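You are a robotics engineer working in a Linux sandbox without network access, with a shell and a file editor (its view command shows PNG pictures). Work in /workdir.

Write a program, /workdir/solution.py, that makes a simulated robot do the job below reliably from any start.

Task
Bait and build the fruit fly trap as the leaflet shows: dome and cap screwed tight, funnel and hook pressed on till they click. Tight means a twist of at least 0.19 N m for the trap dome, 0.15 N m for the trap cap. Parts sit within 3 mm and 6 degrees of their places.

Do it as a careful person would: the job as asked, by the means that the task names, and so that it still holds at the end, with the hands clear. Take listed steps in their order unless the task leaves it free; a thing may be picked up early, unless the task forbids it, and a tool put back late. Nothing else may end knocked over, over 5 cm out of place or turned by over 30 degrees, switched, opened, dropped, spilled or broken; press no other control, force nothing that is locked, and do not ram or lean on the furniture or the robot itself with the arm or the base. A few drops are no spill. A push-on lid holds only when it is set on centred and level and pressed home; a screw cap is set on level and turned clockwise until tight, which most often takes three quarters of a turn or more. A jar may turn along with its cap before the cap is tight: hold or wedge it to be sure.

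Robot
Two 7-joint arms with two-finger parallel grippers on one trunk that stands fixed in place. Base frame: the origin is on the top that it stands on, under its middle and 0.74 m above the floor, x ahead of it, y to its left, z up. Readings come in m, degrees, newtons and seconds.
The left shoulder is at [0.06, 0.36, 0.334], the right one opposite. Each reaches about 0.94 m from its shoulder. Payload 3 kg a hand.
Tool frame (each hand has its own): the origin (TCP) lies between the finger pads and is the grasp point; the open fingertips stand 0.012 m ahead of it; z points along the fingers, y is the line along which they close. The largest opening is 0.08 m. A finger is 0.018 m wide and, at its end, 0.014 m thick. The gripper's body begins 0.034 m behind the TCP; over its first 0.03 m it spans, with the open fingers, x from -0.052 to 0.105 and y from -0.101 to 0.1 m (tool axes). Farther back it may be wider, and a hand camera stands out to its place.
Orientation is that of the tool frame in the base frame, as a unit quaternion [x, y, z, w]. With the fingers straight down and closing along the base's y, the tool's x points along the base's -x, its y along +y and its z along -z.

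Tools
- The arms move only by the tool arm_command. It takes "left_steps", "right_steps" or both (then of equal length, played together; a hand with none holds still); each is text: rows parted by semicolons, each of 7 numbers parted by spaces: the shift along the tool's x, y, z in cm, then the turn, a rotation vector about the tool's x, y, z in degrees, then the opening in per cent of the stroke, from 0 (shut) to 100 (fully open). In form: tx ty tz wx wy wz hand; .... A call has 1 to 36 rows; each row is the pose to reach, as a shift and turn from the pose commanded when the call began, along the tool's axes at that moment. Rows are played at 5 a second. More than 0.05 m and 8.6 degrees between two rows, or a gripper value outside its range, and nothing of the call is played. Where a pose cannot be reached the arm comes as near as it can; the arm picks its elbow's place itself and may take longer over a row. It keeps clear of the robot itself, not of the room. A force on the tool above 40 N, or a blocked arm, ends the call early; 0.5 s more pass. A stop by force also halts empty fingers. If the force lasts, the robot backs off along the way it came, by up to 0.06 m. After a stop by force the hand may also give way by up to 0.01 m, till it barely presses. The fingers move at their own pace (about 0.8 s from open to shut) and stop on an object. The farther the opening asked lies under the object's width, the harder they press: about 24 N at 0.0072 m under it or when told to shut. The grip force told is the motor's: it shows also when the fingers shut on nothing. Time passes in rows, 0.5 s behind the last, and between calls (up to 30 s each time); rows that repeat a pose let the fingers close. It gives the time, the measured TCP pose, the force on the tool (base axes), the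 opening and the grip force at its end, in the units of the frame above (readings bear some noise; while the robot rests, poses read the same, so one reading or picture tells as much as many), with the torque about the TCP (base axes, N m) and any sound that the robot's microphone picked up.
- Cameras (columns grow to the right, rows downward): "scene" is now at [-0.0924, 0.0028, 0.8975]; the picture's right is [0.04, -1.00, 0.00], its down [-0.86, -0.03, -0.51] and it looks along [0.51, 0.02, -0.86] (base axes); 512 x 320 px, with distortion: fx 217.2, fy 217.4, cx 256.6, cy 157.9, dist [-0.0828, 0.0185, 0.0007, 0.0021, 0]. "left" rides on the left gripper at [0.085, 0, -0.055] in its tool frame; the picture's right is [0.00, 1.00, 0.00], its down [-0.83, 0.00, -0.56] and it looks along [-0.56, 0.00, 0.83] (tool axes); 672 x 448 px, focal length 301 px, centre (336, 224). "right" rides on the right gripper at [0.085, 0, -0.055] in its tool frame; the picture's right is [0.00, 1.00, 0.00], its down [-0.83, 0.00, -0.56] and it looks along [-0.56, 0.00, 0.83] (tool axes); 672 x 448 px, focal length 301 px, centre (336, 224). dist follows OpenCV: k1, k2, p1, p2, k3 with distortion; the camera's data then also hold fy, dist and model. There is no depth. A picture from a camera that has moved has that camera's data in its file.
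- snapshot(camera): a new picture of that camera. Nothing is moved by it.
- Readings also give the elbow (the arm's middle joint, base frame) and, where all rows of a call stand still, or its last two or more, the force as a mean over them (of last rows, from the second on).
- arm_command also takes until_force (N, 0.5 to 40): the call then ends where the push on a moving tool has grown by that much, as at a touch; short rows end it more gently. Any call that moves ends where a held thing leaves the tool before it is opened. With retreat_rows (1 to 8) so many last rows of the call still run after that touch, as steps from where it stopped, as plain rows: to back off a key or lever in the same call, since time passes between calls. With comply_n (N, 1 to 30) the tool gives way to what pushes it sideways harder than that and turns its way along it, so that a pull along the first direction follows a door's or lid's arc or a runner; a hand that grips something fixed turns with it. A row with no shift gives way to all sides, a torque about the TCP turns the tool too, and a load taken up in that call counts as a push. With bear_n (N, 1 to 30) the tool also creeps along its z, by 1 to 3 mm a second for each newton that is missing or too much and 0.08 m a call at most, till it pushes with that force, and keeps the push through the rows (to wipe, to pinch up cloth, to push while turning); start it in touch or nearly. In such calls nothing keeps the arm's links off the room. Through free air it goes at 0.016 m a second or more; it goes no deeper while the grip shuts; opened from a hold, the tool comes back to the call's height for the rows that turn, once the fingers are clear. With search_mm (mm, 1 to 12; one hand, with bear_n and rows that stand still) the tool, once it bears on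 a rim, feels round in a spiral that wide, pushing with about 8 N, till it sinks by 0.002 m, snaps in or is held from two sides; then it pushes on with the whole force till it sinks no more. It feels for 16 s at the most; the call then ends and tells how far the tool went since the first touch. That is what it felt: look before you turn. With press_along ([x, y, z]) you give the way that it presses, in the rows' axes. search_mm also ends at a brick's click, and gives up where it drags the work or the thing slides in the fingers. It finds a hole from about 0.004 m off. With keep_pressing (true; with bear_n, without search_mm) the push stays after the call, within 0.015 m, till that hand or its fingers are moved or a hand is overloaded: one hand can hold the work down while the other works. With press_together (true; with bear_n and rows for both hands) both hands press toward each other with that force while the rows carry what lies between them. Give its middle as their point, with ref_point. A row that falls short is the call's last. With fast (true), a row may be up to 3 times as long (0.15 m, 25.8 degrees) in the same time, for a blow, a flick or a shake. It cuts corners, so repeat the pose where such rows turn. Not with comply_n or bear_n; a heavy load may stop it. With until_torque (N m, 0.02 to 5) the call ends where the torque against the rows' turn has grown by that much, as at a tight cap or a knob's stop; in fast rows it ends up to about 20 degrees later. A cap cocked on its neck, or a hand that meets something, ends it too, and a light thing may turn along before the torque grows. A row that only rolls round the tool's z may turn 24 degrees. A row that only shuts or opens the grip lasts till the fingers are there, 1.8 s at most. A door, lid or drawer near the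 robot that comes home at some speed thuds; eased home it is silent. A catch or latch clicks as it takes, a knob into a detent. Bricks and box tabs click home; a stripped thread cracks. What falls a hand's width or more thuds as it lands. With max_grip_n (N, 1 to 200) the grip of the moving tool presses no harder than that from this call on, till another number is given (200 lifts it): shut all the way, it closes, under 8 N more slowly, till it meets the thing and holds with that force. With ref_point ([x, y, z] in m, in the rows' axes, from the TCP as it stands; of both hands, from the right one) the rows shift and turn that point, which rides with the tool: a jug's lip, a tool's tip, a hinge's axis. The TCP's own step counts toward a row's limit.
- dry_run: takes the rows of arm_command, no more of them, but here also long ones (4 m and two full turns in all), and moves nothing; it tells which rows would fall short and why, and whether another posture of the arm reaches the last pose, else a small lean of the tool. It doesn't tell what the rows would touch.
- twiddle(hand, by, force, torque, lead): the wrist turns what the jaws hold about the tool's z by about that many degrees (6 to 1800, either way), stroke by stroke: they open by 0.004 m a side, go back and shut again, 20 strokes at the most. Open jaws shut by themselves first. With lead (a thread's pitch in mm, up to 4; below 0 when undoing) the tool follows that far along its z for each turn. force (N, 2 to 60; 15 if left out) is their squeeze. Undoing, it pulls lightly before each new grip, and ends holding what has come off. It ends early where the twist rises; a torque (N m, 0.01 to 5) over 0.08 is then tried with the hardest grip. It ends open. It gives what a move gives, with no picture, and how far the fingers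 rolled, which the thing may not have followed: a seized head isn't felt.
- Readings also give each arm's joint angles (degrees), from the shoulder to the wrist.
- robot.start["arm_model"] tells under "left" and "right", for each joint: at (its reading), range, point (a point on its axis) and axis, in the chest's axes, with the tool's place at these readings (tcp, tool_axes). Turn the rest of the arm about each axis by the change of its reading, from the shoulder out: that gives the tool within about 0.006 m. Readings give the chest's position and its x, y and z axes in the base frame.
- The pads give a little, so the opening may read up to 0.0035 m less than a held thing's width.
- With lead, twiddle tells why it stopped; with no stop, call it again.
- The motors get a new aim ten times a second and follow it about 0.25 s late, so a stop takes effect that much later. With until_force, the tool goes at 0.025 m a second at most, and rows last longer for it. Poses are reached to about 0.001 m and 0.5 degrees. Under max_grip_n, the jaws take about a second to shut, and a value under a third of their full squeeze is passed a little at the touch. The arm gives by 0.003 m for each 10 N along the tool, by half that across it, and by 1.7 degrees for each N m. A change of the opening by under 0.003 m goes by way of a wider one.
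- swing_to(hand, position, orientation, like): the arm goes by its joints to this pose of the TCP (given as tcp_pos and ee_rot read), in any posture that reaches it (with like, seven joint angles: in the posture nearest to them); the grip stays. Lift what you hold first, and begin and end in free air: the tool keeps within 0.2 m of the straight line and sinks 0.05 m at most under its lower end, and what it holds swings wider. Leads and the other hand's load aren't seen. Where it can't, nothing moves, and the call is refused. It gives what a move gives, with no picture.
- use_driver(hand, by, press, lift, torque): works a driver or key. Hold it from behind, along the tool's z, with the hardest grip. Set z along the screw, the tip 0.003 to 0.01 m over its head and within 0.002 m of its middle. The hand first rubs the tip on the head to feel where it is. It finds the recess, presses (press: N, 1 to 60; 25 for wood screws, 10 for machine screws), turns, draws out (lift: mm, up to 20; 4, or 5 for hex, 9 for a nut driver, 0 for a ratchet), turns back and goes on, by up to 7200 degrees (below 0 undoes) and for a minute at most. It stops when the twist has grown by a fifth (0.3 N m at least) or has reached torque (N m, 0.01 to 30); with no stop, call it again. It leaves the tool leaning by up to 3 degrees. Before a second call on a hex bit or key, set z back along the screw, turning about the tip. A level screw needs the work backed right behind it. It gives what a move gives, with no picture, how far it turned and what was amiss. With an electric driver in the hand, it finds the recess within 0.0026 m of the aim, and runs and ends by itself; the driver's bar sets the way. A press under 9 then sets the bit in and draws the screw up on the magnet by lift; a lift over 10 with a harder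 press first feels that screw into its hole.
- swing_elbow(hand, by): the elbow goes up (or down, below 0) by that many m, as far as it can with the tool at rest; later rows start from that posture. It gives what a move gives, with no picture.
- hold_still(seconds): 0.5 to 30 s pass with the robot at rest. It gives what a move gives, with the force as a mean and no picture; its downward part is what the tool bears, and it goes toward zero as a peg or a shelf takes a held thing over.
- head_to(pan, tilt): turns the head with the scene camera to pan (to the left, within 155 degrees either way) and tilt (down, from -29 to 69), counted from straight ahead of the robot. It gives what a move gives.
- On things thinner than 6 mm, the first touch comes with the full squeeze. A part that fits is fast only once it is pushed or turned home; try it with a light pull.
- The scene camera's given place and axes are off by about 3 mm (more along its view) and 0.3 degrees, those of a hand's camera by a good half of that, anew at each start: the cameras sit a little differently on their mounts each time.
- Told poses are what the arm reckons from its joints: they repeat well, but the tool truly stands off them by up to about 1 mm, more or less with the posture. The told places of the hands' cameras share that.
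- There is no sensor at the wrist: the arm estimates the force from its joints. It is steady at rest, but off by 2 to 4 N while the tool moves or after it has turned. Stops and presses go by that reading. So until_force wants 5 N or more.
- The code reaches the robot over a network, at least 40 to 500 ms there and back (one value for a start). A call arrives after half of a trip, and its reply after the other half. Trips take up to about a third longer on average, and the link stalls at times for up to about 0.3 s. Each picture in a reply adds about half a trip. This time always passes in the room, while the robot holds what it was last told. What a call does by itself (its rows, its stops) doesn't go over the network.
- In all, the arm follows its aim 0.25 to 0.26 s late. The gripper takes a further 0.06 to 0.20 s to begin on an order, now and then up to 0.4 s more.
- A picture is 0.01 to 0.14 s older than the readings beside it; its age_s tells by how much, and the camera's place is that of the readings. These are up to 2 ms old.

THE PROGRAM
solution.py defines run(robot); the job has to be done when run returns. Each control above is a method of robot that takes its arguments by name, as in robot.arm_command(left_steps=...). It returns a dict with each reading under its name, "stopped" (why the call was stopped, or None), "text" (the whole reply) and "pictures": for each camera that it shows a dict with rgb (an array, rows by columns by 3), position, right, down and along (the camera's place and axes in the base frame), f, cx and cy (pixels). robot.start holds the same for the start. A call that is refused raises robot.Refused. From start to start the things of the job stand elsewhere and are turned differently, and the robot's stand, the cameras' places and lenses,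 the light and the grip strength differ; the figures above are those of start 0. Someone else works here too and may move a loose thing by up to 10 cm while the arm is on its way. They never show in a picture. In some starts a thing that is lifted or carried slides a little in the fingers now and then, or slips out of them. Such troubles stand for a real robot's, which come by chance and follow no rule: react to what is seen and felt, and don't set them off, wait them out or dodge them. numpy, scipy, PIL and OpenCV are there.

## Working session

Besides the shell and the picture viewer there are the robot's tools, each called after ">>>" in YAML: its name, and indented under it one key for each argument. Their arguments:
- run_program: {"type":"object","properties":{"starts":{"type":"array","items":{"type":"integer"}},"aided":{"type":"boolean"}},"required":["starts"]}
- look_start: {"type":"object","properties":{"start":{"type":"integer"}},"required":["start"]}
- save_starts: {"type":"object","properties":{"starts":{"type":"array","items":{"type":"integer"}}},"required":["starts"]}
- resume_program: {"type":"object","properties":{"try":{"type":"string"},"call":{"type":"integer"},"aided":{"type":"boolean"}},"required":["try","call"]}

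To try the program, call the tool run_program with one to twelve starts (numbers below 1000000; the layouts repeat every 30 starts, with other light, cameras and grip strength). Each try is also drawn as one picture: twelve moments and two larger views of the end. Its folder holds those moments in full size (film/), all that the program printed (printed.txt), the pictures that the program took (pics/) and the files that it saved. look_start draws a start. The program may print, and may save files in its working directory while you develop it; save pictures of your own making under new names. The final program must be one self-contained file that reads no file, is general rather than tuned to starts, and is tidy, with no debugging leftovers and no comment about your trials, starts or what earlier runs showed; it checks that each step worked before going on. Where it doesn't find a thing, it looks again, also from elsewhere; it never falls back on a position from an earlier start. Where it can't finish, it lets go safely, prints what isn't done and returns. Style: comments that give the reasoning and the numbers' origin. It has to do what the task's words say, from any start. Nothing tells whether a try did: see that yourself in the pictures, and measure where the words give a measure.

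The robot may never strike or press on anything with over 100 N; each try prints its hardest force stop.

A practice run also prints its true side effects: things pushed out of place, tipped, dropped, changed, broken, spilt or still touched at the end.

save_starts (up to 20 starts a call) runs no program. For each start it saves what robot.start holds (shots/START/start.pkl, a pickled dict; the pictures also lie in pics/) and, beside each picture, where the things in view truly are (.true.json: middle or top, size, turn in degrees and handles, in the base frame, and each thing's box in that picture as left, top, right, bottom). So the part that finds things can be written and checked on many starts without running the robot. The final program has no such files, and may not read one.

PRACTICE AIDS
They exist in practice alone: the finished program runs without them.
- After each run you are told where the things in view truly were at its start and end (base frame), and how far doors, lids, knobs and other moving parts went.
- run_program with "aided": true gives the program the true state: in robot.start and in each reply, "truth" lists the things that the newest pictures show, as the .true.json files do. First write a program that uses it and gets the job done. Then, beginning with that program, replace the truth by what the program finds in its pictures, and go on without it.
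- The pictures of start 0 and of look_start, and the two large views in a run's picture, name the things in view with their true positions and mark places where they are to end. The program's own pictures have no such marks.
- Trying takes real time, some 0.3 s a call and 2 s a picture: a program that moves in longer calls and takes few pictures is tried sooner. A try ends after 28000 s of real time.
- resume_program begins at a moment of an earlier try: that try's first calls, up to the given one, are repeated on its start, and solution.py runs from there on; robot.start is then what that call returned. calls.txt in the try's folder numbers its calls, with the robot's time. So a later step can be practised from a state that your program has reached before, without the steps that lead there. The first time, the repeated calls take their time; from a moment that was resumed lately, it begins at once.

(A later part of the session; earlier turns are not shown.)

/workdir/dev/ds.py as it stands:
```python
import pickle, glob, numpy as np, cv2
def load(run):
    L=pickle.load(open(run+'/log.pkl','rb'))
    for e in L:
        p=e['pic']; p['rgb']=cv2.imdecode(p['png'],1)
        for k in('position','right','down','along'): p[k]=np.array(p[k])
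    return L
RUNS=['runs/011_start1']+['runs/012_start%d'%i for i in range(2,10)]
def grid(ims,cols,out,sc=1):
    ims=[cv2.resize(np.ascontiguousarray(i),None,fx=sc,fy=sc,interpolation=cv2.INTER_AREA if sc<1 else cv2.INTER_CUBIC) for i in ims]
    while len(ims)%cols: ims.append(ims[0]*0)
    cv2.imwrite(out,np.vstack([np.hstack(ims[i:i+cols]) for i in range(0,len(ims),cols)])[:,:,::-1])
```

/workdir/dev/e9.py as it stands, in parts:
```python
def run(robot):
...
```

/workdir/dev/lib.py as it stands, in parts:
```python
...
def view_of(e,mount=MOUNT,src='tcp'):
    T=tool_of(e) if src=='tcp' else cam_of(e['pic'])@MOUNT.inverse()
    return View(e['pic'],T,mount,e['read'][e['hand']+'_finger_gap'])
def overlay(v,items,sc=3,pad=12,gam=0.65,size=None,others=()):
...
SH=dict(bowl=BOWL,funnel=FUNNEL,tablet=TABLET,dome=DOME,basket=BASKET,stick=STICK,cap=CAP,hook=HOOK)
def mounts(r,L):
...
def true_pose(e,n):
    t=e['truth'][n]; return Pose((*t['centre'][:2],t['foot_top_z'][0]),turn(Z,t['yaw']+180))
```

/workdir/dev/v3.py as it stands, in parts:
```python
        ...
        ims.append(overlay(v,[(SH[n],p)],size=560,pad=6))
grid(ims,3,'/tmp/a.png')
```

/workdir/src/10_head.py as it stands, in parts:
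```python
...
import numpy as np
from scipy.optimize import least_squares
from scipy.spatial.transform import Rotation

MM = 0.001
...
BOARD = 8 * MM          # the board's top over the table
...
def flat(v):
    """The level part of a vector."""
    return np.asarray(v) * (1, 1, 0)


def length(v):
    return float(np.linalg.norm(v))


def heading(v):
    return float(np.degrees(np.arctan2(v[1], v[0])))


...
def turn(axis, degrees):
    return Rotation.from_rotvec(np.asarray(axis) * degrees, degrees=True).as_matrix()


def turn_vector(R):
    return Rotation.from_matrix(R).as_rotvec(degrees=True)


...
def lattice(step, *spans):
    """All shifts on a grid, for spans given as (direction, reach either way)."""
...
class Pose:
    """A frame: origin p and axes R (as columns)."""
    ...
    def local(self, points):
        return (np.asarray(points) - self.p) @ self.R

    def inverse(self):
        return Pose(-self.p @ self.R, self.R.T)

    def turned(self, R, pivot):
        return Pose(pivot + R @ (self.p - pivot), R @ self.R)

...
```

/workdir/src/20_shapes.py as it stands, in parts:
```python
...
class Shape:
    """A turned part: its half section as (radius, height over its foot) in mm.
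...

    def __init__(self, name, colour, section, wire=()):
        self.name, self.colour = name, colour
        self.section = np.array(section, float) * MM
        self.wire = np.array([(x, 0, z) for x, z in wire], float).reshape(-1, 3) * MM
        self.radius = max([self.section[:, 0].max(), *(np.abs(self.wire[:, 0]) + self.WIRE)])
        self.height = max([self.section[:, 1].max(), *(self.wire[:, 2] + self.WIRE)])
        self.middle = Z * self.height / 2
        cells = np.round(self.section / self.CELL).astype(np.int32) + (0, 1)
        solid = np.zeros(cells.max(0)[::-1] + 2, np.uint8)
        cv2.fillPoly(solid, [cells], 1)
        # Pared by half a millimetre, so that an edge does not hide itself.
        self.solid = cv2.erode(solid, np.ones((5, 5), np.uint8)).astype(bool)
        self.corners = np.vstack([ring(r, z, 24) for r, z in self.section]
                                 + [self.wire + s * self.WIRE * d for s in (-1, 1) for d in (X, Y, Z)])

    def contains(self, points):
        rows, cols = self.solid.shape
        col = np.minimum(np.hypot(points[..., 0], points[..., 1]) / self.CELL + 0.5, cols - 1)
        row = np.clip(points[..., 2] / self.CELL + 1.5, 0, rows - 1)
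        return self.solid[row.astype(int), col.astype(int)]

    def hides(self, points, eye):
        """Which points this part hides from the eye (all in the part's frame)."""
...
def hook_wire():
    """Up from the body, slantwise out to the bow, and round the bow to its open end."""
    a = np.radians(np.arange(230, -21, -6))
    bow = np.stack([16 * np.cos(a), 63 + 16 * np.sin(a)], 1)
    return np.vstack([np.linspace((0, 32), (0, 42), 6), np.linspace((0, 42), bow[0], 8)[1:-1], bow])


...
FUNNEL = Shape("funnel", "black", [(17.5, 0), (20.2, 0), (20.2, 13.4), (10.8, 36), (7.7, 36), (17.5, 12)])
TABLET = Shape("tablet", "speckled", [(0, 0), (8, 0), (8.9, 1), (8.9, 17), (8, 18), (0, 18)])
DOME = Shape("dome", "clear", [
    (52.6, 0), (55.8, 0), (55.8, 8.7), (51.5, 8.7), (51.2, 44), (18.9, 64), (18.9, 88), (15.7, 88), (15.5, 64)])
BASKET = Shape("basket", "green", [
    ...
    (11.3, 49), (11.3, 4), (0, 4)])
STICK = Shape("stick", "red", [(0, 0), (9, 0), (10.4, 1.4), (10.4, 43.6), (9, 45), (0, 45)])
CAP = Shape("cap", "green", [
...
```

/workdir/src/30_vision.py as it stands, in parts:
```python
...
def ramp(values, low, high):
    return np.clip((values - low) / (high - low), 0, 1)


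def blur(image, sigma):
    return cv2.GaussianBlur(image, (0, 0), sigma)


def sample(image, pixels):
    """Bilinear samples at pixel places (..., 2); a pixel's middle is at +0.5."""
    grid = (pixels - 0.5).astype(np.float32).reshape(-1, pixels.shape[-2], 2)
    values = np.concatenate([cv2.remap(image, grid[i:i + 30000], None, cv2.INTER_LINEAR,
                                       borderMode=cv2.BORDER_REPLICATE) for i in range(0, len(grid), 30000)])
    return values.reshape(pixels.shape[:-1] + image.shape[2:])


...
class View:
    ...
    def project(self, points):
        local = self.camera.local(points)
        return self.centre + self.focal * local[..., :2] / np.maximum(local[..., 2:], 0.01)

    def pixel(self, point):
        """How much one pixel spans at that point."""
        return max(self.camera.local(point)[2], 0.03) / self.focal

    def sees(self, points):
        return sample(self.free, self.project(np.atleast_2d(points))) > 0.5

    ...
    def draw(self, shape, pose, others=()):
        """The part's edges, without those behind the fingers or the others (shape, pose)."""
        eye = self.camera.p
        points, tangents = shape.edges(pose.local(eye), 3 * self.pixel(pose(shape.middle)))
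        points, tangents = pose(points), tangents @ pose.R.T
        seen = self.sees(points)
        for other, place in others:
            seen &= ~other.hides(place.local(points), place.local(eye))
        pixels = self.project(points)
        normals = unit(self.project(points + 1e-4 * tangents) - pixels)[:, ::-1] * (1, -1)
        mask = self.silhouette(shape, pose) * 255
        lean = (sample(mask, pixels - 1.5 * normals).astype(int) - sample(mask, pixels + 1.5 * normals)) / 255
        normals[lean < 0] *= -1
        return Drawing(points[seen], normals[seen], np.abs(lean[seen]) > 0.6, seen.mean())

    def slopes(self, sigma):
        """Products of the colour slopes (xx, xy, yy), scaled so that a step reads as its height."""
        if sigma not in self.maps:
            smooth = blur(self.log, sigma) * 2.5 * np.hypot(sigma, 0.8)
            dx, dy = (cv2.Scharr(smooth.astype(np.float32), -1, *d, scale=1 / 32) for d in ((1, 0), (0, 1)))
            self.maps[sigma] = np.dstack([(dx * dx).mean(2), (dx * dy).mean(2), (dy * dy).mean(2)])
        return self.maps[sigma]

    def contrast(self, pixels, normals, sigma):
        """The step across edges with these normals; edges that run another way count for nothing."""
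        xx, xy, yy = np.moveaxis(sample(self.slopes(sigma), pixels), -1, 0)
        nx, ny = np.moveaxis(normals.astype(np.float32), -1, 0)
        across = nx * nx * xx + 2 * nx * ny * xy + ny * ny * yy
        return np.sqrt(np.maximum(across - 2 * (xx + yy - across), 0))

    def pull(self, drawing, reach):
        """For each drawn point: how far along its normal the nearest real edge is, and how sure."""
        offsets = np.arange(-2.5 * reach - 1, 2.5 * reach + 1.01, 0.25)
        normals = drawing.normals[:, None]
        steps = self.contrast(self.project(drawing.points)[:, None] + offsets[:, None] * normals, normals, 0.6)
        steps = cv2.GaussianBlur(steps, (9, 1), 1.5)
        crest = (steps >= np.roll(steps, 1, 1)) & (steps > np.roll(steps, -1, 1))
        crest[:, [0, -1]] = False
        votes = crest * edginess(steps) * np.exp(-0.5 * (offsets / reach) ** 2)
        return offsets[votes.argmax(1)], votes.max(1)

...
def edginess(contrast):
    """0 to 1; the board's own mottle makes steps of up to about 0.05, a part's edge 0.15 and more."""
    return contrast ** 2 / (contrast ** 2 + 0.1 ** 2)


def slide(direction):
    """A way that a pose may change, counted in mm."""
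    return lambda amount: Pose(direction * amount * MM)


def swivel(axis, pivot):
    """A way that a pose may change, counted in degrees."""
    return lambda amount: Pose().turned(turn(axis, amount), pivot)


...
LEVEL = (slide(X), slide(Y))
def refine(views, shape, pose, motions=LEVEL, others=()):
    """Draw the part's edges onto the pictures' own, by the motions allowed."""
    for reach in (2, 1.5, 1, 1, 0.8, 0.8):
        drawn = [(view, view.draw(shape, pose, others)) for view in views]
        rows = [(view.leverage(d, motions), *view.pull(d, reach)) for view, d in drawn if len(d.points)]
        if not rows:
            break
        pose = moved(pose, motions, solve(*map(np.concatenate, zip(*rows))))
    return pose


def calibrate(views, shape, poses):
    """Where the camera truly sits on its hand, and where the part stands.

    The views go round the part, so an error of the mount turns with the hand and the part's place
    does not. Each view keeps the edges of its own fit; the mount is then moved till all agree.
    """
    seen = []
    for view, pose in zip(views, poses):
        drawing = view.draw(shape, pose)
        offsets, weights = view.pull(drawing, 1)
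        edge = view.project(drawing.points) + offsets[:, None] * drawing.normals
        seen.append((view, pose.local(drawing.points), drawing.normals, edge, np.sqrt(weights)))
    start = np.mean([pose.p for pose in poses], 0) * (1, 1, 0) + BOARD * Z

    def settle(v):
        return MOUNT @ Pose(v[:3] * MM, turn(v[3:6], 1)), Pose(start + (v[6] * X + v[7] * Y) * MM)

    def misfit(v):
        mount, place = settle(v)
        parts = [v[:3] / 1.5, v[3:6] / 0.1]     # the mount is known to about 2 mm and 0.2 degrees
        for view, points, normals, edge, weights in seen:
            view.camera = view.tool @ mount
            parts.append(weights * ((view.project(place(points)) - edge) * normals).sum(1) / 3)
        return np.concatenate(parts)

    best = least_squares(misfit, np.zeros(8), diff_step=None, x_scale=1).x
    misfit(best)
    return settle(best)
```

```bash
cd /workdir && python - <<'EOF'
s=open('src/20_shapes.py').read()
s=s.replace("(52.6, 0), (55.8, 0), (55.8, 8.7), (51.5, 8.7), (51.2, 44), (18.9, 64), (18.9, 88), (15.7, 88), (15.5, 64)])","(52.5, 1), (55.8, 0), (55.9, 8.7), (52, 8.8), (50.9, 43.9), (18.9, 64), (18.9, 87.8), (16, 87.8), (15.4, 64)])")
s=s.replace("[(0, 0), (8, 0), (8.9, 1), (8.9, 17), (8, 18), (0, 18)]","[(0, 0), (8.1, 0), (9, 1), (9, 17), (8.1, 18), (0, 18)]")
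s=s.replace("[(0, 0), (9, 0), (10.4, 1.4), (10.4, 43.6), (9, 45), (0, 45)]","[(0, 0), (9.2, 0), (10.5, 1.5), (10.5, 43.5), (9, 45), (0, 45)]")
s=s.replace('''    def contains(self, points):''','''    def rests(self):
        """The ways it can lie on a level surface, other than on its foot."""
        if len(self.wire):      # on its body and either side of its bow
            return [turn(Y, 95) @ turn(Z, roll) for roll in (-90, 90)]
        tilts = {180}
        hull = self.section[ConvexHull(self.section).vertices]
        for (r0, z0), (r1, z1) in zip(hull, np.roll(hull, -1, 0)):
            if z1 - z0 > 11 * MM:
                tilts.add(round(90 - np.degrees(np.arctan2(r1 - r0, z1 - z0))))
        return [turn(Y, tilt) for tilt in sorted(tilts) if tilt < 180 or not self.reversible]

    def resting(self, R, spot, level=BOARD):
        """Its pose when turned by R with its middle over the spot, touching the surface."""
        pose = Pose(flat(spot - R @ self.middle), R)
        return pose + Z * (level - pose(self.corners)[:, 2].min())

    def contains(self, points):''')
s=s.replace("        self.middle = Z * self.height / 2\n","        self.middle = Z * self.height / 2\n        self.reversible = reversible        # alike at both ends\n").replace("section, wire=()):","section, wire=(), reversible=False):")
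s=s.replace("(8.1, 18), (0, 18)])","(8.1, 18), (0, 18)], reversible=True)").replace("(9, 45), (0, 45)])","(9, 45), (0, 45)], reversible=True)")
s+='''WELL = Shape("well", "yellow", [(10.5, 0), (12.7, 0), (12.7, 6), (10.5, 6)])
'''
open('src/20_shapes.py','w').write(s)
s=open('src/10_head.py').read()
s=s.replace("from scipy.spatial.transform","from scipy.spatial import ConvexHull\nfrom scipy.spatial.transform")
open('src/10_head.py','w').write(s)
s=open('src/30_vision.py').read()
s=s.replace('''    def pull(self, drawing, reach):''','''    def tint(self, colour):
        """Two maps: how well a pixel suits that colour, and a value that falls by 1 at such a part's outline."""
        if colour not in self.maps:
            r, g, b = np.moveaxis(np.log(blur(self.rgb, 0.8) + 8), -1, 0)
            light = (r + g + b) / 3
            grey = ramp(np.abs(g - r), 0.3, 0.15) * ramp(np.abs(g - b), 0.45, 0.25)
            if colour == "yellow":      # log(G/B): the bowl 0.9 and more, the board 0.1
                maps = ramp(g - b, 0.5, 0.9), (g - b) / 0.5
            elif colour == "red":       # log(R/G): the stick about 1, the board 0.1
                maps = ramp(r - g, 0.45, 0.7) * ramp(g - b, 0.8, 0.5), (r - g) / 0.4
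            elif colour == "green":     # log(G/R): 0.2 in glare up to 0.9, the board -0.1
                maps = ramp(g - r, 0.05, 0.15), (g - r) / 0.2
            elif colour == "black":     # under two thirds as bright as its surroundings
                around = np.maximum(cv2.morphologyEx(light, cv2.MORPH_CLOSE, np.ones((61, 61))), np.median(light))
                maps = ramp(around - light, 0.1, 0.4) * grey, -light / 0.3
            elif colour == "clear":     # a milky haze over what lies behind
                maps = ramp(np.abs(g - r), 0.4, 0.2) * ramp(g - b, 1.2, 0.8), light / 0.15
            else:                       # speckled: tan, with slopes that run every way
                xx, xy, yy = np.moveaxis(blur(self.slopes(0.6), 1.5), -1, 0)
                grain = np.sqrt(np.maximum((xx + yy) / 2 - np.hypot((xx - yy) / 2, xy), 0))
                warm = blur(r - b, 1.5)
                tan = ramp(warm, 0.03, 0.12) * ramp(warm, 0.8, 0.6) * ramp(blur(g - r, 1.5), 0.08, 0)
                maps = ramp(grain, 0.05, 0.1) * tan, grain / 0.04
            self.maps[colour] = np.dstack(maps).astype(np.float32)
        return self.maps[colour]

    def rate(self, shape, pose, shifts=np.zeros((1, 3)), step=0, others=()):
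        """From 0 to 1, how well the picture shows the part at each shift (a step apart) of that pose."""
        drawing = self.draw(shape, pose, others)
        if drawing.outline.sum() < 6:
            return np.zeros(len(shifts))
        coarse = step / self.pixel(pose.p)
        sigma = 0.6 if coarse < 1.5 else 1.2 if coarse < 3 else 2.4
        some = slice(None, None, 1 + len(drawing.points) // 200)
        normals, outline = drawing.normals[some], drawing.outline[some]
        pixels = self.project(drawing.points[some] + shifts[:, None])
        edges = edginess(self.contrast(pixels, normals, sigma))
        across = (1.5 + sigma / 2) * normals * outline[:, None]
        inside, outside = (sample(self.tint(shape.colour), pixels + side * across) for side in (-1, 1))
        edges = np.where(outline, edges * ramp(inside[..., 1] - outside[..., 1], 0, 1), edges)
        weights = np.where(outline, 2, 1) * sample(self.free, pixels) + 1e-6
        return np.average(edges, 1, weights) * np.average(inside[..., 0], 1, weights)

    def pull(self, drawing, reach):''')
s=s.replace('''def calibrate(views''','''def best_of(view, shape, poses, shifts, step, others=()):
    """The best rated among all these poses with all these shifts: (rating, pose)."""
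    best = 0, poses[0]
    for pose in poses:
        ratings = view.rate(shape, pose, shifts, step, others)
        if ratings.max() > best[0]:
            best = ratings.max(), pose + shifts[ratings.argmax()]
    return best


def scan(view, shape, spots, turns=(np.eye(3),), level=BOARD, others=()):
    """Look for the part on a level surface, within 20 mm of any of the spots: (rating, pose)."""
    suits = view.tint(shape.colour)[..., 0] * view.free
    found = []
    for spot in spots:
        middle = flat(spot) + Z * level + shape.resting(turns[0], spot, 0)(shape.middle) * Z
        near = view.project(middle + lattice(4 * MM, (X, 20 * MM), (Y, 20 * MM)))
        if sample(suits, near).sum() < 3:
            continue
        step = max(2 * MM, 2.2 * view.pixel(middle))
        poses = [shape.resting(R, spot, level) for R in turns]
        found.append(best_of(view, shape, poses, lattice(step, (X, 20 * MM), (Y, 20 * MM)), step, others))
    best = 0, None
    for _, pose in sorted(found, key=lambda item: -item[0])[:4]:
        pose = refine([view], shape, pose, (*LEVEL, swivel(Z, pose(shape.middle))), others)
        rating = view.rate(shape, pose, others=others)[0] * ramp(view.draw(shape, pose, others).share, 0.3, 0.6)
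        if rating > best[0]:
            best = rating, pose
    return best


def calibrate(views''')
open('src/30_vision.py','w').write(s)
EOF
cat > dev/v5.py <<'EOF'
from lib import *
AREA=lattice(.04,(X,.2),(Y,.48))+(.35,0,0)
res={}
for r in RUNS:
    L=load(r)
    for e in L:
        if e['tag']!='survey': continue
        v=view_of(e)
        for n,s in SH.items():
            t=time.time()
            kw=dict(turns=[turn(Z,a) for a in range(0,360,20)],level=.01) if n=='hook' else {}
            sc,p=scan(v,s,AREA,**kw); dt=time.time()-t
            tp=dict(bowl=(.345,.04),funnel=(.305,.2),tablet=(.405,.2),dome=(.385,.33),cap=(.325,-.21),basket=(.305,-.11),stick=(.405,-.11),hook=(.425,-.23))[n]
            d=res.setdefault(n,dict(ok=[],bad=[],t=[]));d['t'].append(dt)
            if p is not None and length(p.p[:2]-tp)<.008:
                d['ok'].append(sc); sc,p=scan(v,s,AREA[np.linalg.norm(AREA[:,:2]-tp,axis=1)>.05],**kw)
            if p is not None: d['bad'].append((round(float(sc),2),*np.round(p.p[:2],2).tolist()))
for n,d in res.items(): print(n,len(d['ok']),np.sort(d['ok'])[[0,1,-1]],sorted(d['bad'])[-3:],round(np.mean(d['t']),2))
EOF
time python dev/v5.py
```

```text
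bowl 18 [0.58 0.62 0.84] [(0.13, 0.33, 0.02), (0.13, 0.33, 0.06), (0.14, 0.33, 0.06)] 0.47
funnel 9 [0.8 0.8 0.9] [(0.21, 0.4, 0.35), (0.21, 0.4, 0.35), (0.23, 0.55, 0.14)] 0.46
tablet 9 [0.48 0.58 0.82] [(0.27, 0.43, -0.23), (0.52, 0.43, -0.23), (0.58, 0.3, 0.19)] 0.1
dome 9 [0.58 0.59 0.71] [(0.21, 0.35, -0.01), (0.21, 0.57, -0.13), (0.23, 0.57, -0.12)] 1.16
basket 9 [0.75 0.8  0.83] [(0.24, 0.33, -0.21), (0.24, 0.33, -0.21), (0.26, 0.33, -0.2)] 0.39
stick 9 [0.76 0.77 0.85] [(0.03, 0.45, 0.49)] 0.05
cap 9 [0.67 0.78 0.86] [(0.23, 0.3, -0.11), (0.24, 0.3, -0.1), (0.25, 0.3, -0.11)] 0.39
hook 7 [0.78 0.79 0.84] [(0.29, 0.33, 0.22), (0.31, 0.55, -0.19), (0.35, 0.55, -0.19)] 9.51
real	5m13.931s
user	5m13.792s
sys	0m0.196s
```

```bash
cd /workdir && cat > dev/v6.py <<'EOF'
from lib import *
import cProfile,pstats
AREA=lattice(.04,(X,.16),(Y,.44))+(.345,0.04,0)
ims=[]
def main():
  for r in RUNS:
    L=load(r); E=[e for e in L if e['tag']=='survey']
    v=view_of(E[1]); t=time.time()
    sc,p=scan(v,HOOK,AREA,turns=[turn(Z,a) for a in range(0,360,20)],level=.01); print(r,round(sc,2),p.p*1000,round(heading(p.R[:,0])),round(time.time()-t,1))
    ims.append(overlay(v,[(HOOK,p)],size=200))
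  for r in RUNS:
    L=load(r); E=[e for e in L if e['tag']=='survey']
    v=view_of(E[0]); sc,p=scan(v,TABLET,AREA); im=overlay(v,[(TABLET,p)],size=200); cv2.putText(im,'%.2f'%sc,(0,20),0,.6,(255,255,0)); ims.append(im)
cProfile.run('main()','/tmp/prof'); pstats.Stats('/tmp/prof').sort_stats('tottime').print_stats(8)
grid(ims,9,'/tmp/a.png')
EOF
python dev/v6.py | cut -c1-140
```

```text
runs/011_start1 0.83 [ 428.89 -230.5    10.  ] 89 9.6
runs/012_start2 0.78 [ 427.17 -230.59   10.  ] 89 10.5
runs/012_start3 0.82 [ 426.83 -231.11   10.  ] 89 9.9
runs/012_start4 0.8 [ 423.08 -228.02   10.  ] 89 11.8Traceback (most recent call last):
  File "/workdir/dev/v6.py", line 14, in <module>
    cProfile.run('main()','/tmp/prof'); pstats.Stats('/tmp/prof').sort_stats('tottime').print_stats(8)
    ~~~~~~~~~~~~^^^^^^^^^^^^^^^^^^^^^^
    return _pyprofile._Utils(Profile).run(statement, filename, sort)
           ~~~~~~~~~~~~~~~~~~~~~~~~~~~~~~^^^^^^^^^^^^^^^^^^^^^^^^^^^
    prof.run(statement)
    ~~~~~~~~^^^^^^^^^^^
    return self.runctx(cmd, dict, dict)
           ~~~~~~~~~~~^^^^^^^^^^^^^^^^^
    exec(cmd, globals, locals)
    ~~~~^^^^^^^^^^^^^^^^^^^^^^
  File "<string>", line 1, in <module>
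  File "/workdir/dev/v6.py", line 9, in main
    sc,p=scan(v,HOOK,AREA,turns=[turn(Z,a) for a in range(0,360,20)],level=.01); print(r,round(sc,2),p.p*1000,round(heading(p.R[:,0])),round(time.time()-t,1))
                                                                                                     ^^^
AttributeError: 'NoneType' object has no attribute 'p'
```

View /tmp/a.png

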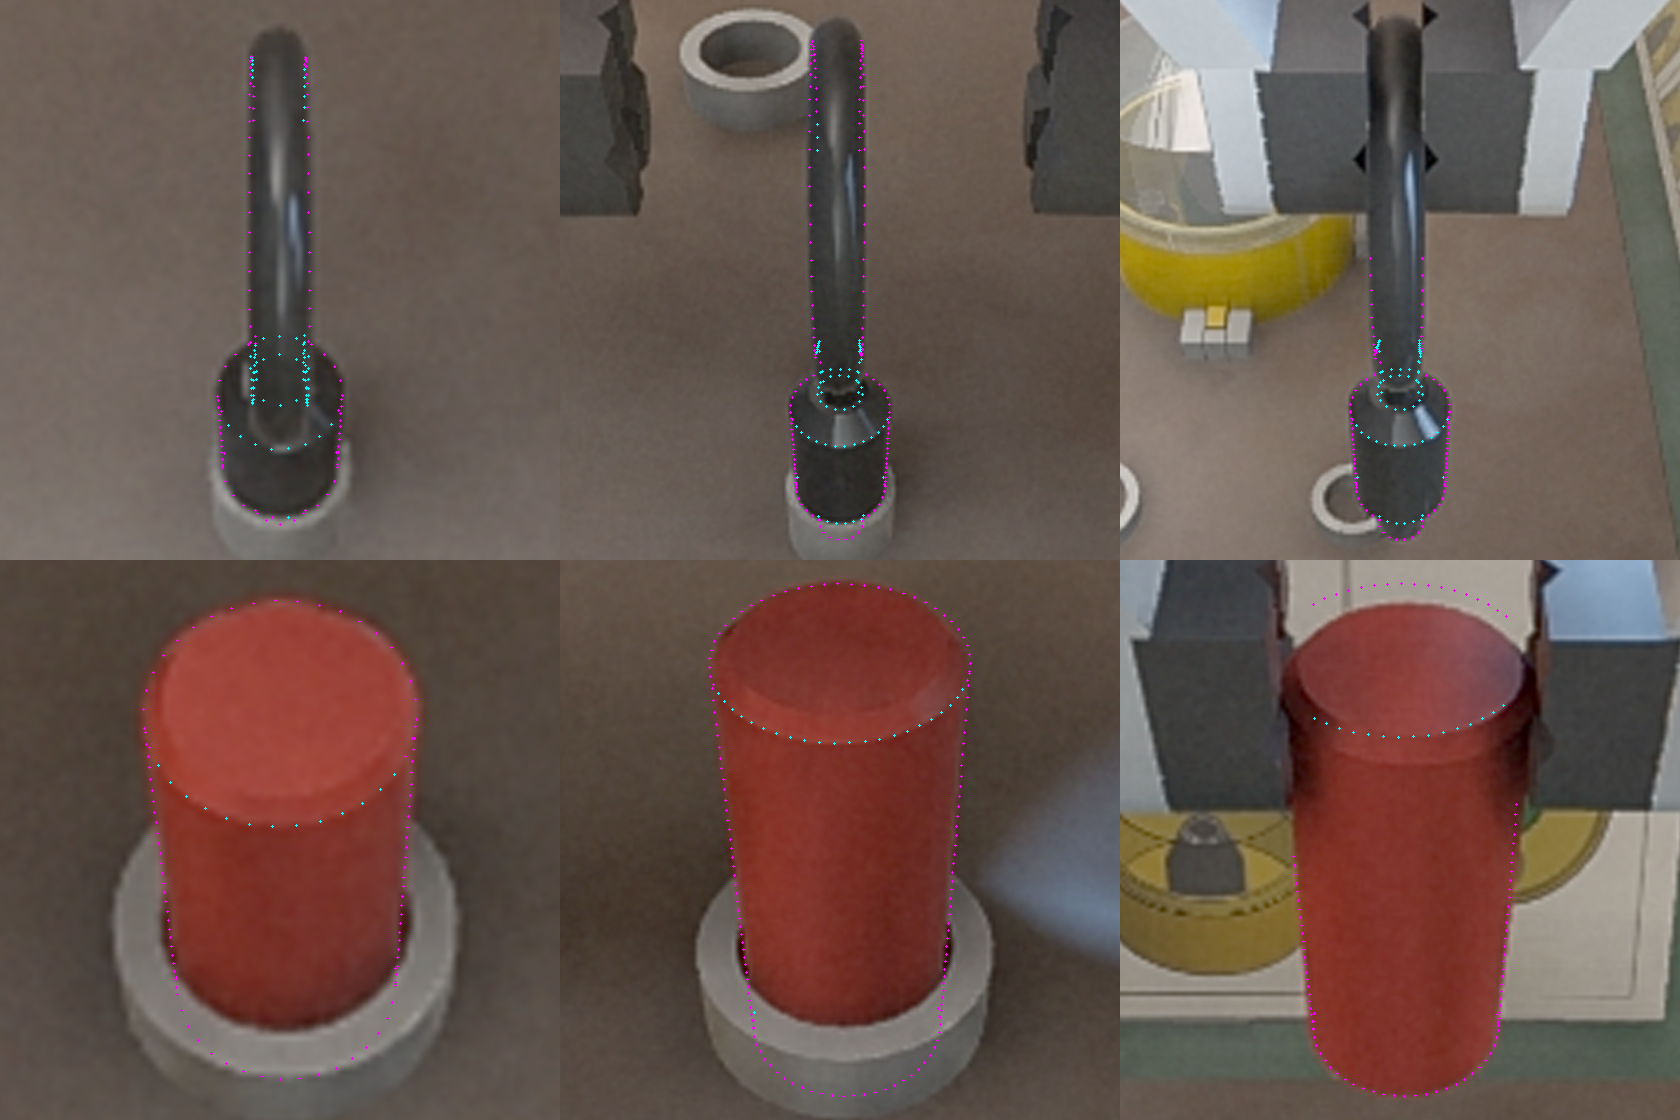

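```bash
cd /workdir && python - <<'EOF'
s=open('src/30_vision.py').read()
s=s.replace('''                around = np.maximum(cv2.morphologyEx(light, cv2.MORPH_CLOSE, np.ones((61, 61))), np.median(light))
                maps = ramp(around - light, 0.1, 0.4) * grey, -light / 0.3''','''                maps = ramp(shade, 0.15, 0.4) * grey, -light / 0.3''')
s=s.replace('''            grey = ramp(''','''            shade = cv2.resize(median_filter(light[8::16, 8::16], 19), self.size[::-1]) - light
            grey = ramp(''')
s=s.replace('''                maps = ramp(grain, 0.05, 0.1) * tan, grain / 0.04''','''                maps = ramp(grain, 0.03, 0.08) * tan * ramp(blur(shade, 2.5), 0.45, 0.2), grain / 0.03''')
s=s.replace('''        return np.average(edges, 1, weights) * np.average(inside[..., 0], 1, weights)''','''        in_view = ramp(drawing.share * (weights > 0.5).mean(1), 0.15, 0.4)
        return np.average(edges, 1, weights) * np.average(inside[..., 0], 1, weights) * in_view''')
s=s.replace('''        rating = view.rate(shape, pose, others=others)[0] * ramp(view.draw(shape, pose, others).share, 0.3, 0.6)''','''        rating = view.rate(shape, pose, others=others)[0]''')
s=s.replace('''    suits = view.tint(shape.colour)[..., 0] * view.free
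''','''    sharp = view.slopes(1.2)[..., ::2].sum(2) > 0.1 ** 2
    suits = cv2.dilate(view.tint(shape.colour)[..., 0] * sharp * view.free, np.ones((5, 5))) 
''')
s=s.replace("if sample(suits, near).sum() < 3:","if (sample(suits, near) > 0.6).sum() < 4:")
s=s.replace('''        seen = self.sees(points)
        for other, place in others:
            seen &= ~other.hides(place.local(points), place.local(eye))
''','''        seen = self.sees(points)
        share = seen.mean()
        for other, place in others:
            seen &= ~other.hides(place.local(points), place.local(eye))
''').replace("> 0.6, seen.mean())","> 0.6, share)")
open('src/30_vision.py','w').write(s)
s=open('src/10_head.py').read()
s=s.replace("from scipy.optimize","from scipy.ndimage import median_filter\nfrom scipy.optimize")
open('src/10_head.py','w').write(s)
EOF
python dev/v6.py | cut -c1-140
```

```text
runs/011_start1 0.82 [ 428.89 -230.5    10.  ] 89 3.3
runs/012_start2 0.77 [ 427.17 -230.59   10.  ] 89 3.6
runs/012_start3 0.8 [ 426.83 -231.11   10.  ] 89 4.6
runs/012_start4 0.78 [ 423.08 -228.02   10.  ] 89 4.4
runs/012_start5 0.75 [ 423.26 -229.85   10.  ] 89 3.7
runs/012_start6 0.78 [ 425.88 -229.06   10.  ] 89 4.2
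runs/012_start7 0.79 [ 426.08 -230.84   10.  ] 88 5.0
runs/012_start8 0.77 [ 424.31 -231.47   10.  ] 89 5.3
runs/012_start9 0.76 [ 423.45 -229.79   10.  ] 89 4.0
Wed Dec 23 02:51:45 2026    /tmp/prof

         5139444 function calls (5139417 primitive calls) in 49.780 seconds

   Ordered by: internal time
   List reduced from 240 to 8 due to restriction <8>

   ncalls  tottime  percall  cumtime  percall filename:lineno(function)
     1216    8.933    0.007    8.933    0.007 {imdecode}
    29154    7.056    0.000    7.056    0.000 {remap}
    50826    4.696    0.000    7.427    0.000 /workdir/src/30_vision.py:59(project)
     3378    4.054    0.001   36.546    0.011 /workdir/src/30_vision.py:142(rate)
    65605    2.822    0.000    2.836    0.000 /workdir/src/10_head.py:81(local)
    29154    2.078    0.000   10.193    0.000 /workdir/src/30_vision.py:22(sample)
    73721    1.769    0.000    1.769    0.000 {method 'reduce' of 'numpy.ufunc' objects}
     3810    1.658    0.000    5.150    0.001 /workdir/src/30_vision.py:109(contrast)
```

View /tmp/a.png

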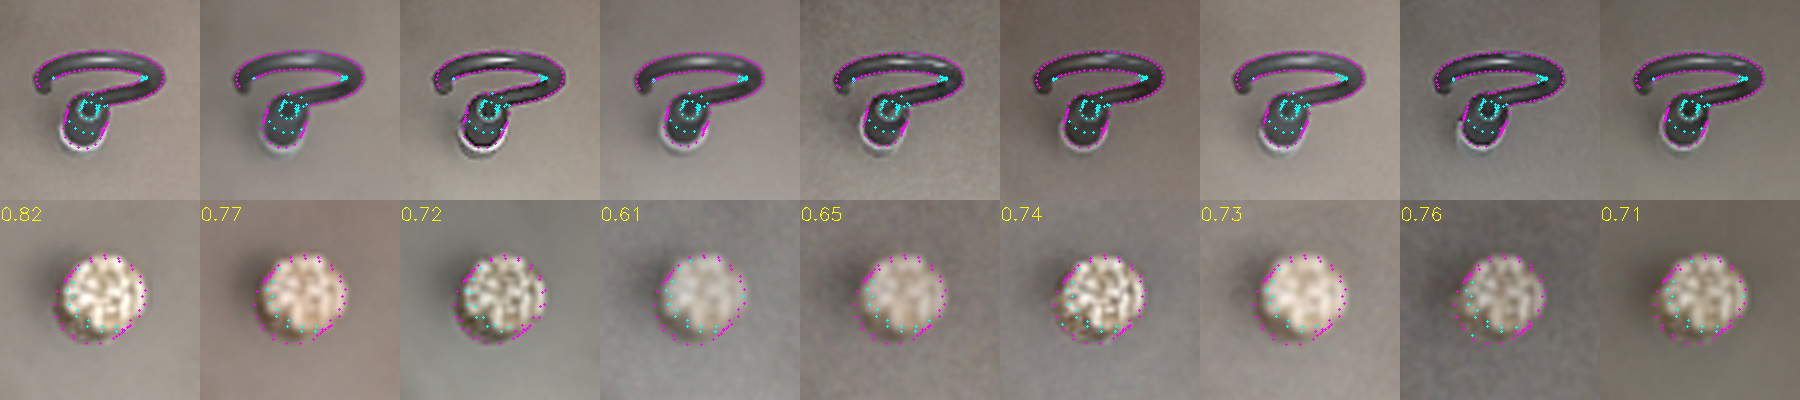

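```bash
cd /workdir && sed -i 's/np.arange(230, -21, -6)/np.arange(230, -41, -6)/' src/20_shapes.py && python - <<'EOF'
s=open('dev/ds.py').read()
s=s.replace("""        p=e['pic']; p['rgb']=cv2.imdecode(p['png'],1)
""","""        p=e['pic']=Lazy(e['pic'])
""").replace("def load(","""class Lazy(dict):
    def __missing__(s,k): return cv2.imdecode(s['png'],1)
def load(""")
open('dev/ds.py','w').write(s)
EOF
cat > dev/v7.py <<'EOF'
from lib import *
res={}
for r in RUNS:
    L=load(r); M=mounts(r,L)
    for n,s in SH.items():
        get=lambda t:([e for e in L if e['tag']==n+' '+t] or [None])[-1]
        if not get('near') or (r[-1]=='8' and n=='funnel'): continue
        row=[]
        for tag in('over','at'):
            e=get(tag); v=view_of(e,M[e['hand']]); tp=true_pose(e,n)
            sc,p=scan(v,s,[tp.p+(.004,-.005,0)],[tp.R],.01 if n=='hook' else BOARD)
            row+=[sc,*(p.p-tp.p)[:2]*1000]
        hold=v.tool.inverse()@p; hold.p[1]=0
        for tag in('lifted','near'):
            e=get(tag); v=view_of(e,M[e['hand']]); p0=v.tool@hold; x,y,z=v.tool.R.T; piv=v.tool(Z*.004)
            sc0=v.rate(s,p0)[0]
            sc,p=best_of(v,s,[p0.turned(turn(y,a),piv) for a in range(-12,13,4)],lattice(.001,(x,.004),(z,.008)),.001)
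            p=refine([v],s,p,(slide(x),slide(y),slide(z),swivel(y,piv)))
            row+=[sc0,v.rate(s,p)[0],*(p.p-p0.p)@v.tool.R*1000,turn_vector(p.R@p0.R.T)@y]
        res.setdefault(n,[]).append(row)
print('over(sc,x,y) at(sc,x,y) lifted(sc0,sc,x,y,z,tilt) near(...)')
for n,a in res.items():
    a=np.array(a); print(n,len(a)); print(a.mean(0)); print(a.std(0)); print(a.min(0)[[0,3,6,7,12,13]])
EOF
time python dev/v7.py
```

```text
over(sc,x,y) at(sc,x,y) lifted(sc0,sc,x,y,z,tilt) near(...)
funnel 8
[ 0.7  -0.01  0.48  0.67 -0.4   0.2   0.59  0.7  -0.62  0.01  0.03 -0.18  0.1   0.16 -0.31 -0.    0.97  2.76]
[0.04 0.44 0.44 0.07 0.31 0.44 0.05 0.05 0.28 0.2  0.27 0.26 0.04 0.05 1.18 0.23 0.59 1.99]
[0.64 0.56 0.49 0.61 0.05 0.09]
tablet 9
[ 0.6  -0.19  0.41  0.54 -0.46  0.39  0.4   0.45 -1.4  -0.15  1.52  1.66  0.07  0.08 -3.38  0.04 -1.9  -4.43]
[0.08 0.72 0.7  0.1  0.67 0.69 0.12 0.1  2.13 0.33 1.64 8.35 0.02 0.02 4.47 0.27 2.73 5.79]
[0.44 0.34 0.23 0.27 0.04 0.04]
dome 9
[ 0.6  -0.2   0.09  0.47 -0.13  0.2   0.45  0.48 -0.04 -0.09 -0.04 -0.04  0.42  0.44 -0.05 -0.11  0.03 -0.04]
[0.02 0.69 0.76 0.04 0.74 0.55 0.1  0.07 0.76 0.21 0.72 0.16 0.09 0.06 0.83 0.19 0.48 0.21]
[0.56 0.38 0.2  0.3  0.21 0.28]
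basket 9
[ 0.71 -0.04 -0.    0.51 -0.21  0.3   0.53  0.76 -0.11  0.22  0.51 -0.2   0.56  0.79 -0.15  0.16  0.63 -0.11]
[0.03 0.95 0.79 0.09 1.51 0.67 0.15 0.04 1.19 0.57 0.36 0.25 0.16 0.04 1.92 0.53 0.65 0.51]
[0.67 0.32 0.34 0.7  0.34 0.73]
stick 9
[ 0.6   0.51  0.15  0.44 -0.3   0.04  0.56  0.79 -1.1   0.17  0.64  0.07  0.59  0.78 -0.97  0.17  0.53  0.1 ]
[0.03 0.67 0.42 0.02 0.29 0.44 0.15 0.04 0.38 0.53 0.29 0.14 0.11 0.04 0.31 0.51 0.25 0.16]
[0.52 0.41 0.39 0.69 0.44 0.72]
cap 9
[ 0.76 -0.1  -0.03  0.61 -0.85  0.2   0.51  0.74 -1.11  0.12  0.38 -0.36  0.49  0.68 -0.68  0.19  0.39  0.03]
[0.03 0.89 0.81 0.1  0.9  0.59 0.11 0.05 0.69 0.46 0.35 0.23 0.12 0.04 0.7  0.42 0.35 0.23]
[0.71 0.43 0.29 0.62 0.2  0.63]
hook 8
[ 0.8   0.02  0.3   0.68 -0.04  0.59  0.71  0.78 -0.21  0.17  0.6   0.01  0.59  0.65  0.2   0.21 -0.04 -0.4 ]
[0.03 0.18 0.36 0.03 0.16 0.42 0.11 0.03 0.63 0.28 0.91 0.45 0.12 0.05 0.5  0.31 0.72 0.34]
[0.76 0.63 0.44 0.71 0.33 0.56]
real	0m35.292s
user	0m35.079s
sys	0m0.253s
```

```bash
cd /workdir && python - <<'EOF'
s=open('src/30_vision.py').read()
s=s.replace("light = (r + g + b) / 3","light = np.max([r, g, b], 0)")
s=s.replace("ramp(g - b, 1.2, 0.8), light / 0.15","ramp(g - b, 1.2, 0.8), np.min([r, g, b], 0) / 0.15")
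s=s.replace('''def scan(view''','''def home_in(view, shape, pose, directions, reach, motions, others=()):
    """Ever finer grids along the directions, down to under a pixel, and then the fit of the edges."""
    pixel = view.pixel(pose(shape.middle))
    while True:
        step = max(reach / 4, 0.8 * pixel)
        pose = best_of(view, shape, [pose], lattice(step, *((d, reach) for d in directions)), step, others)[1]
        reach = 1.2 * step
        if step < pixel:
            break
    pose = refine([view], shape, pose, motions, others)
    return view.rate(shape, pose, others=others)[0], pose


def scan(view''')
a=s.index("    best = 0, None\n"); b=s.index("def calibrate")
s=s[:a]+'''    found = [home_in(view, shape, pose, (X, Y), 3 * MM, (*LEVEL, swivel(Z, pose(shape.middle))), others)
             for _, pose in sorted(found, key=rating_of)[-4:]]
    return max(found, key=rating_of, default=(0, None))


'''+s[b:]
s=s.replace('''def best_of(''','''def rating_of(match):
    return match[0]


def best_of(''')
s=s.replace("for reach in (2, 1.5, 1, 1, 0.8, 0.8):","for reach in (1.5, 1.5, 1, 1, 0.8, 0.8):")
open('src/30_vision.py','w').write(s)
s=open('dev/v7.py').read()
s=s.replace("p=refine([v],s,p,(slide(x),slide(y),slide(z),swivel(y,piv)))","sc,p=home_in(v,s,p,(x,y,z),.001,(slide(x),slide(y),slide(z),swivel(y,piv)))")
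s=s.replace("row+=[sc0,v.rate(s,p)[0],*(p.p-p0.p)@v.tool.R*1000,","row+=[sc0,v.rate(s,p)[0],*(v.tool.local(p.p)-hold.p*(n=='tablet',1,1))*1000,").replace("'near'):\n            e=get","'carried'):\n            e=get")
s=s.replace("            row+=[sc0","            if n=='tablet' and tag=='lifted': ims.append(overlay(v,[(s,p)],size=210))\n            row+=[sc0").replace("            row+=[sc,*","            if n=='tablet': ims.append(overlay(v,[(s,p)],size=210))\n            row+=[sc,*").replace("res={}","res={};ims=[]")+"grid(ims[::3]+ims[1::3]+ims[2::3],9,'/tmp/a.png')\n"
open('dev/v7.py','w').write(s)
EOF
time python dev/v7.py
```

```text
over(sc,x,y) at(sc,x,y) lifted(sc0,sc,x,y,z,tilt) near(...)
funnel 8
[ 0.75 -0.01  0.48  0.69 -0.42  0.2   0.59  0.72 -0.15  0.01  0.02 -0.18  0.52  0.64  0.17  0.01 -0.07 -0.14]
[0.02 0.44 0.44 0.07 0.32 0.44 0.07 0.04 0.45 0.21 0.27 0.24 0.05 0.03 0.45 0.22 0.25 0.27]
[0.72 0.58 0.5  0.64 0.44 0.61]
tablet 9
[ 0.61 -0.26  0.41  0.56 -0.46  0.39  0.4   0.47 -1.41 -0.2   1.39  1.18  0.33  0.37  1.21  0.07 -1.59 -3.66]
[0.08 0.7  0.69 0.1  0.67 0.69 0.11 0.09 2.03 0.59 1.57 8.36 0.1  0.1  1.45 0.6  2.04 7.11]
[0.47 0.36 0.23 0.33 0.19 0.2 ]
dome 9
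[ 0.6  -0.2   0.09  0.48 -0.16  0.19  0.45  0.5  -0.04  0.09  0.13 -0.02  0.36  0.38 -0.28 -0.03  0.58 -0.04]
[0.02 0.69 0.76 0.03 0.82 0.54 0.09 0.04 1.01 0.61 0.34 0.19 0.07 0.06 0.64 0.23 1.26 0.16]
[0.56 0.41 0.22 0.44 0.19 0.26]
basket 9
[ 0.71 -0.04  0.    0.55 -0.75  0.23  0.61  0.77  0.59  0.22  0.47 -0.2   0.63  0.79  0.5   0.23  0.57 -0.21]
[0.03 0.95 0.79 0.03 0.91 0.65 0.14 0.04 0.83 0.6  0.34 0.25 0.15 0.03 0.83 0.62 0.3  0.31]
[0.67 0.5  0.35 0.7  0.35 0.76]
stick 9
[ 0.62  0.21  0.14  0.44 -0.3   0.04  0.56  0.79 -1.19  0.17  0.64  0.09  0.62  0.81 -0.65  0.16  0.43  0.46]
[0.01 0.32 0.41 0.02 0.3  0.42 0.15 0.04 0.47 0.53 0.28 0.12 0.14 0.04 0.48 0.51 0.19 0.23]
[0.59 0.41 0.39 0.69 0.43 0.73]
cap 9
[ 0.76 -0.1  -0.03  0.61 -0.85  0.21  0.51  0.74 -0.44  0.12  0.38 -0.36  0.53  0.75 -0.23  0.14  0.41 -0.22]
[0.03 0.89 0.81 0.1  0.89 0.6  0.12 0.05 0.97 0.46 0.35 0.23 0.13 0.04 0.91 0.47 0.35 0.28]
[0.71 0.43 0.29 0.62 0.25 0.7 ]
hook 8
[ 0.81  0.02  0.3   0.7  -0.03  0.51  0.72  0.78 -0.91  0.17  0.72  0.09  0.69  0.75 -0.53  0.21  0.09 -0.35]
[0.02 0.18 0.36 0.02 0.16 0.37 0.11 0.03 0.58 0.3  0.69 0.45 0.13 0.05 0.69 0.34 0.88 0.34]
[0.78 0.65 0.45 0.72 0.38 0.64]
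real	0m39.096s
user	0m39.197s
sys	0m0.359s
```

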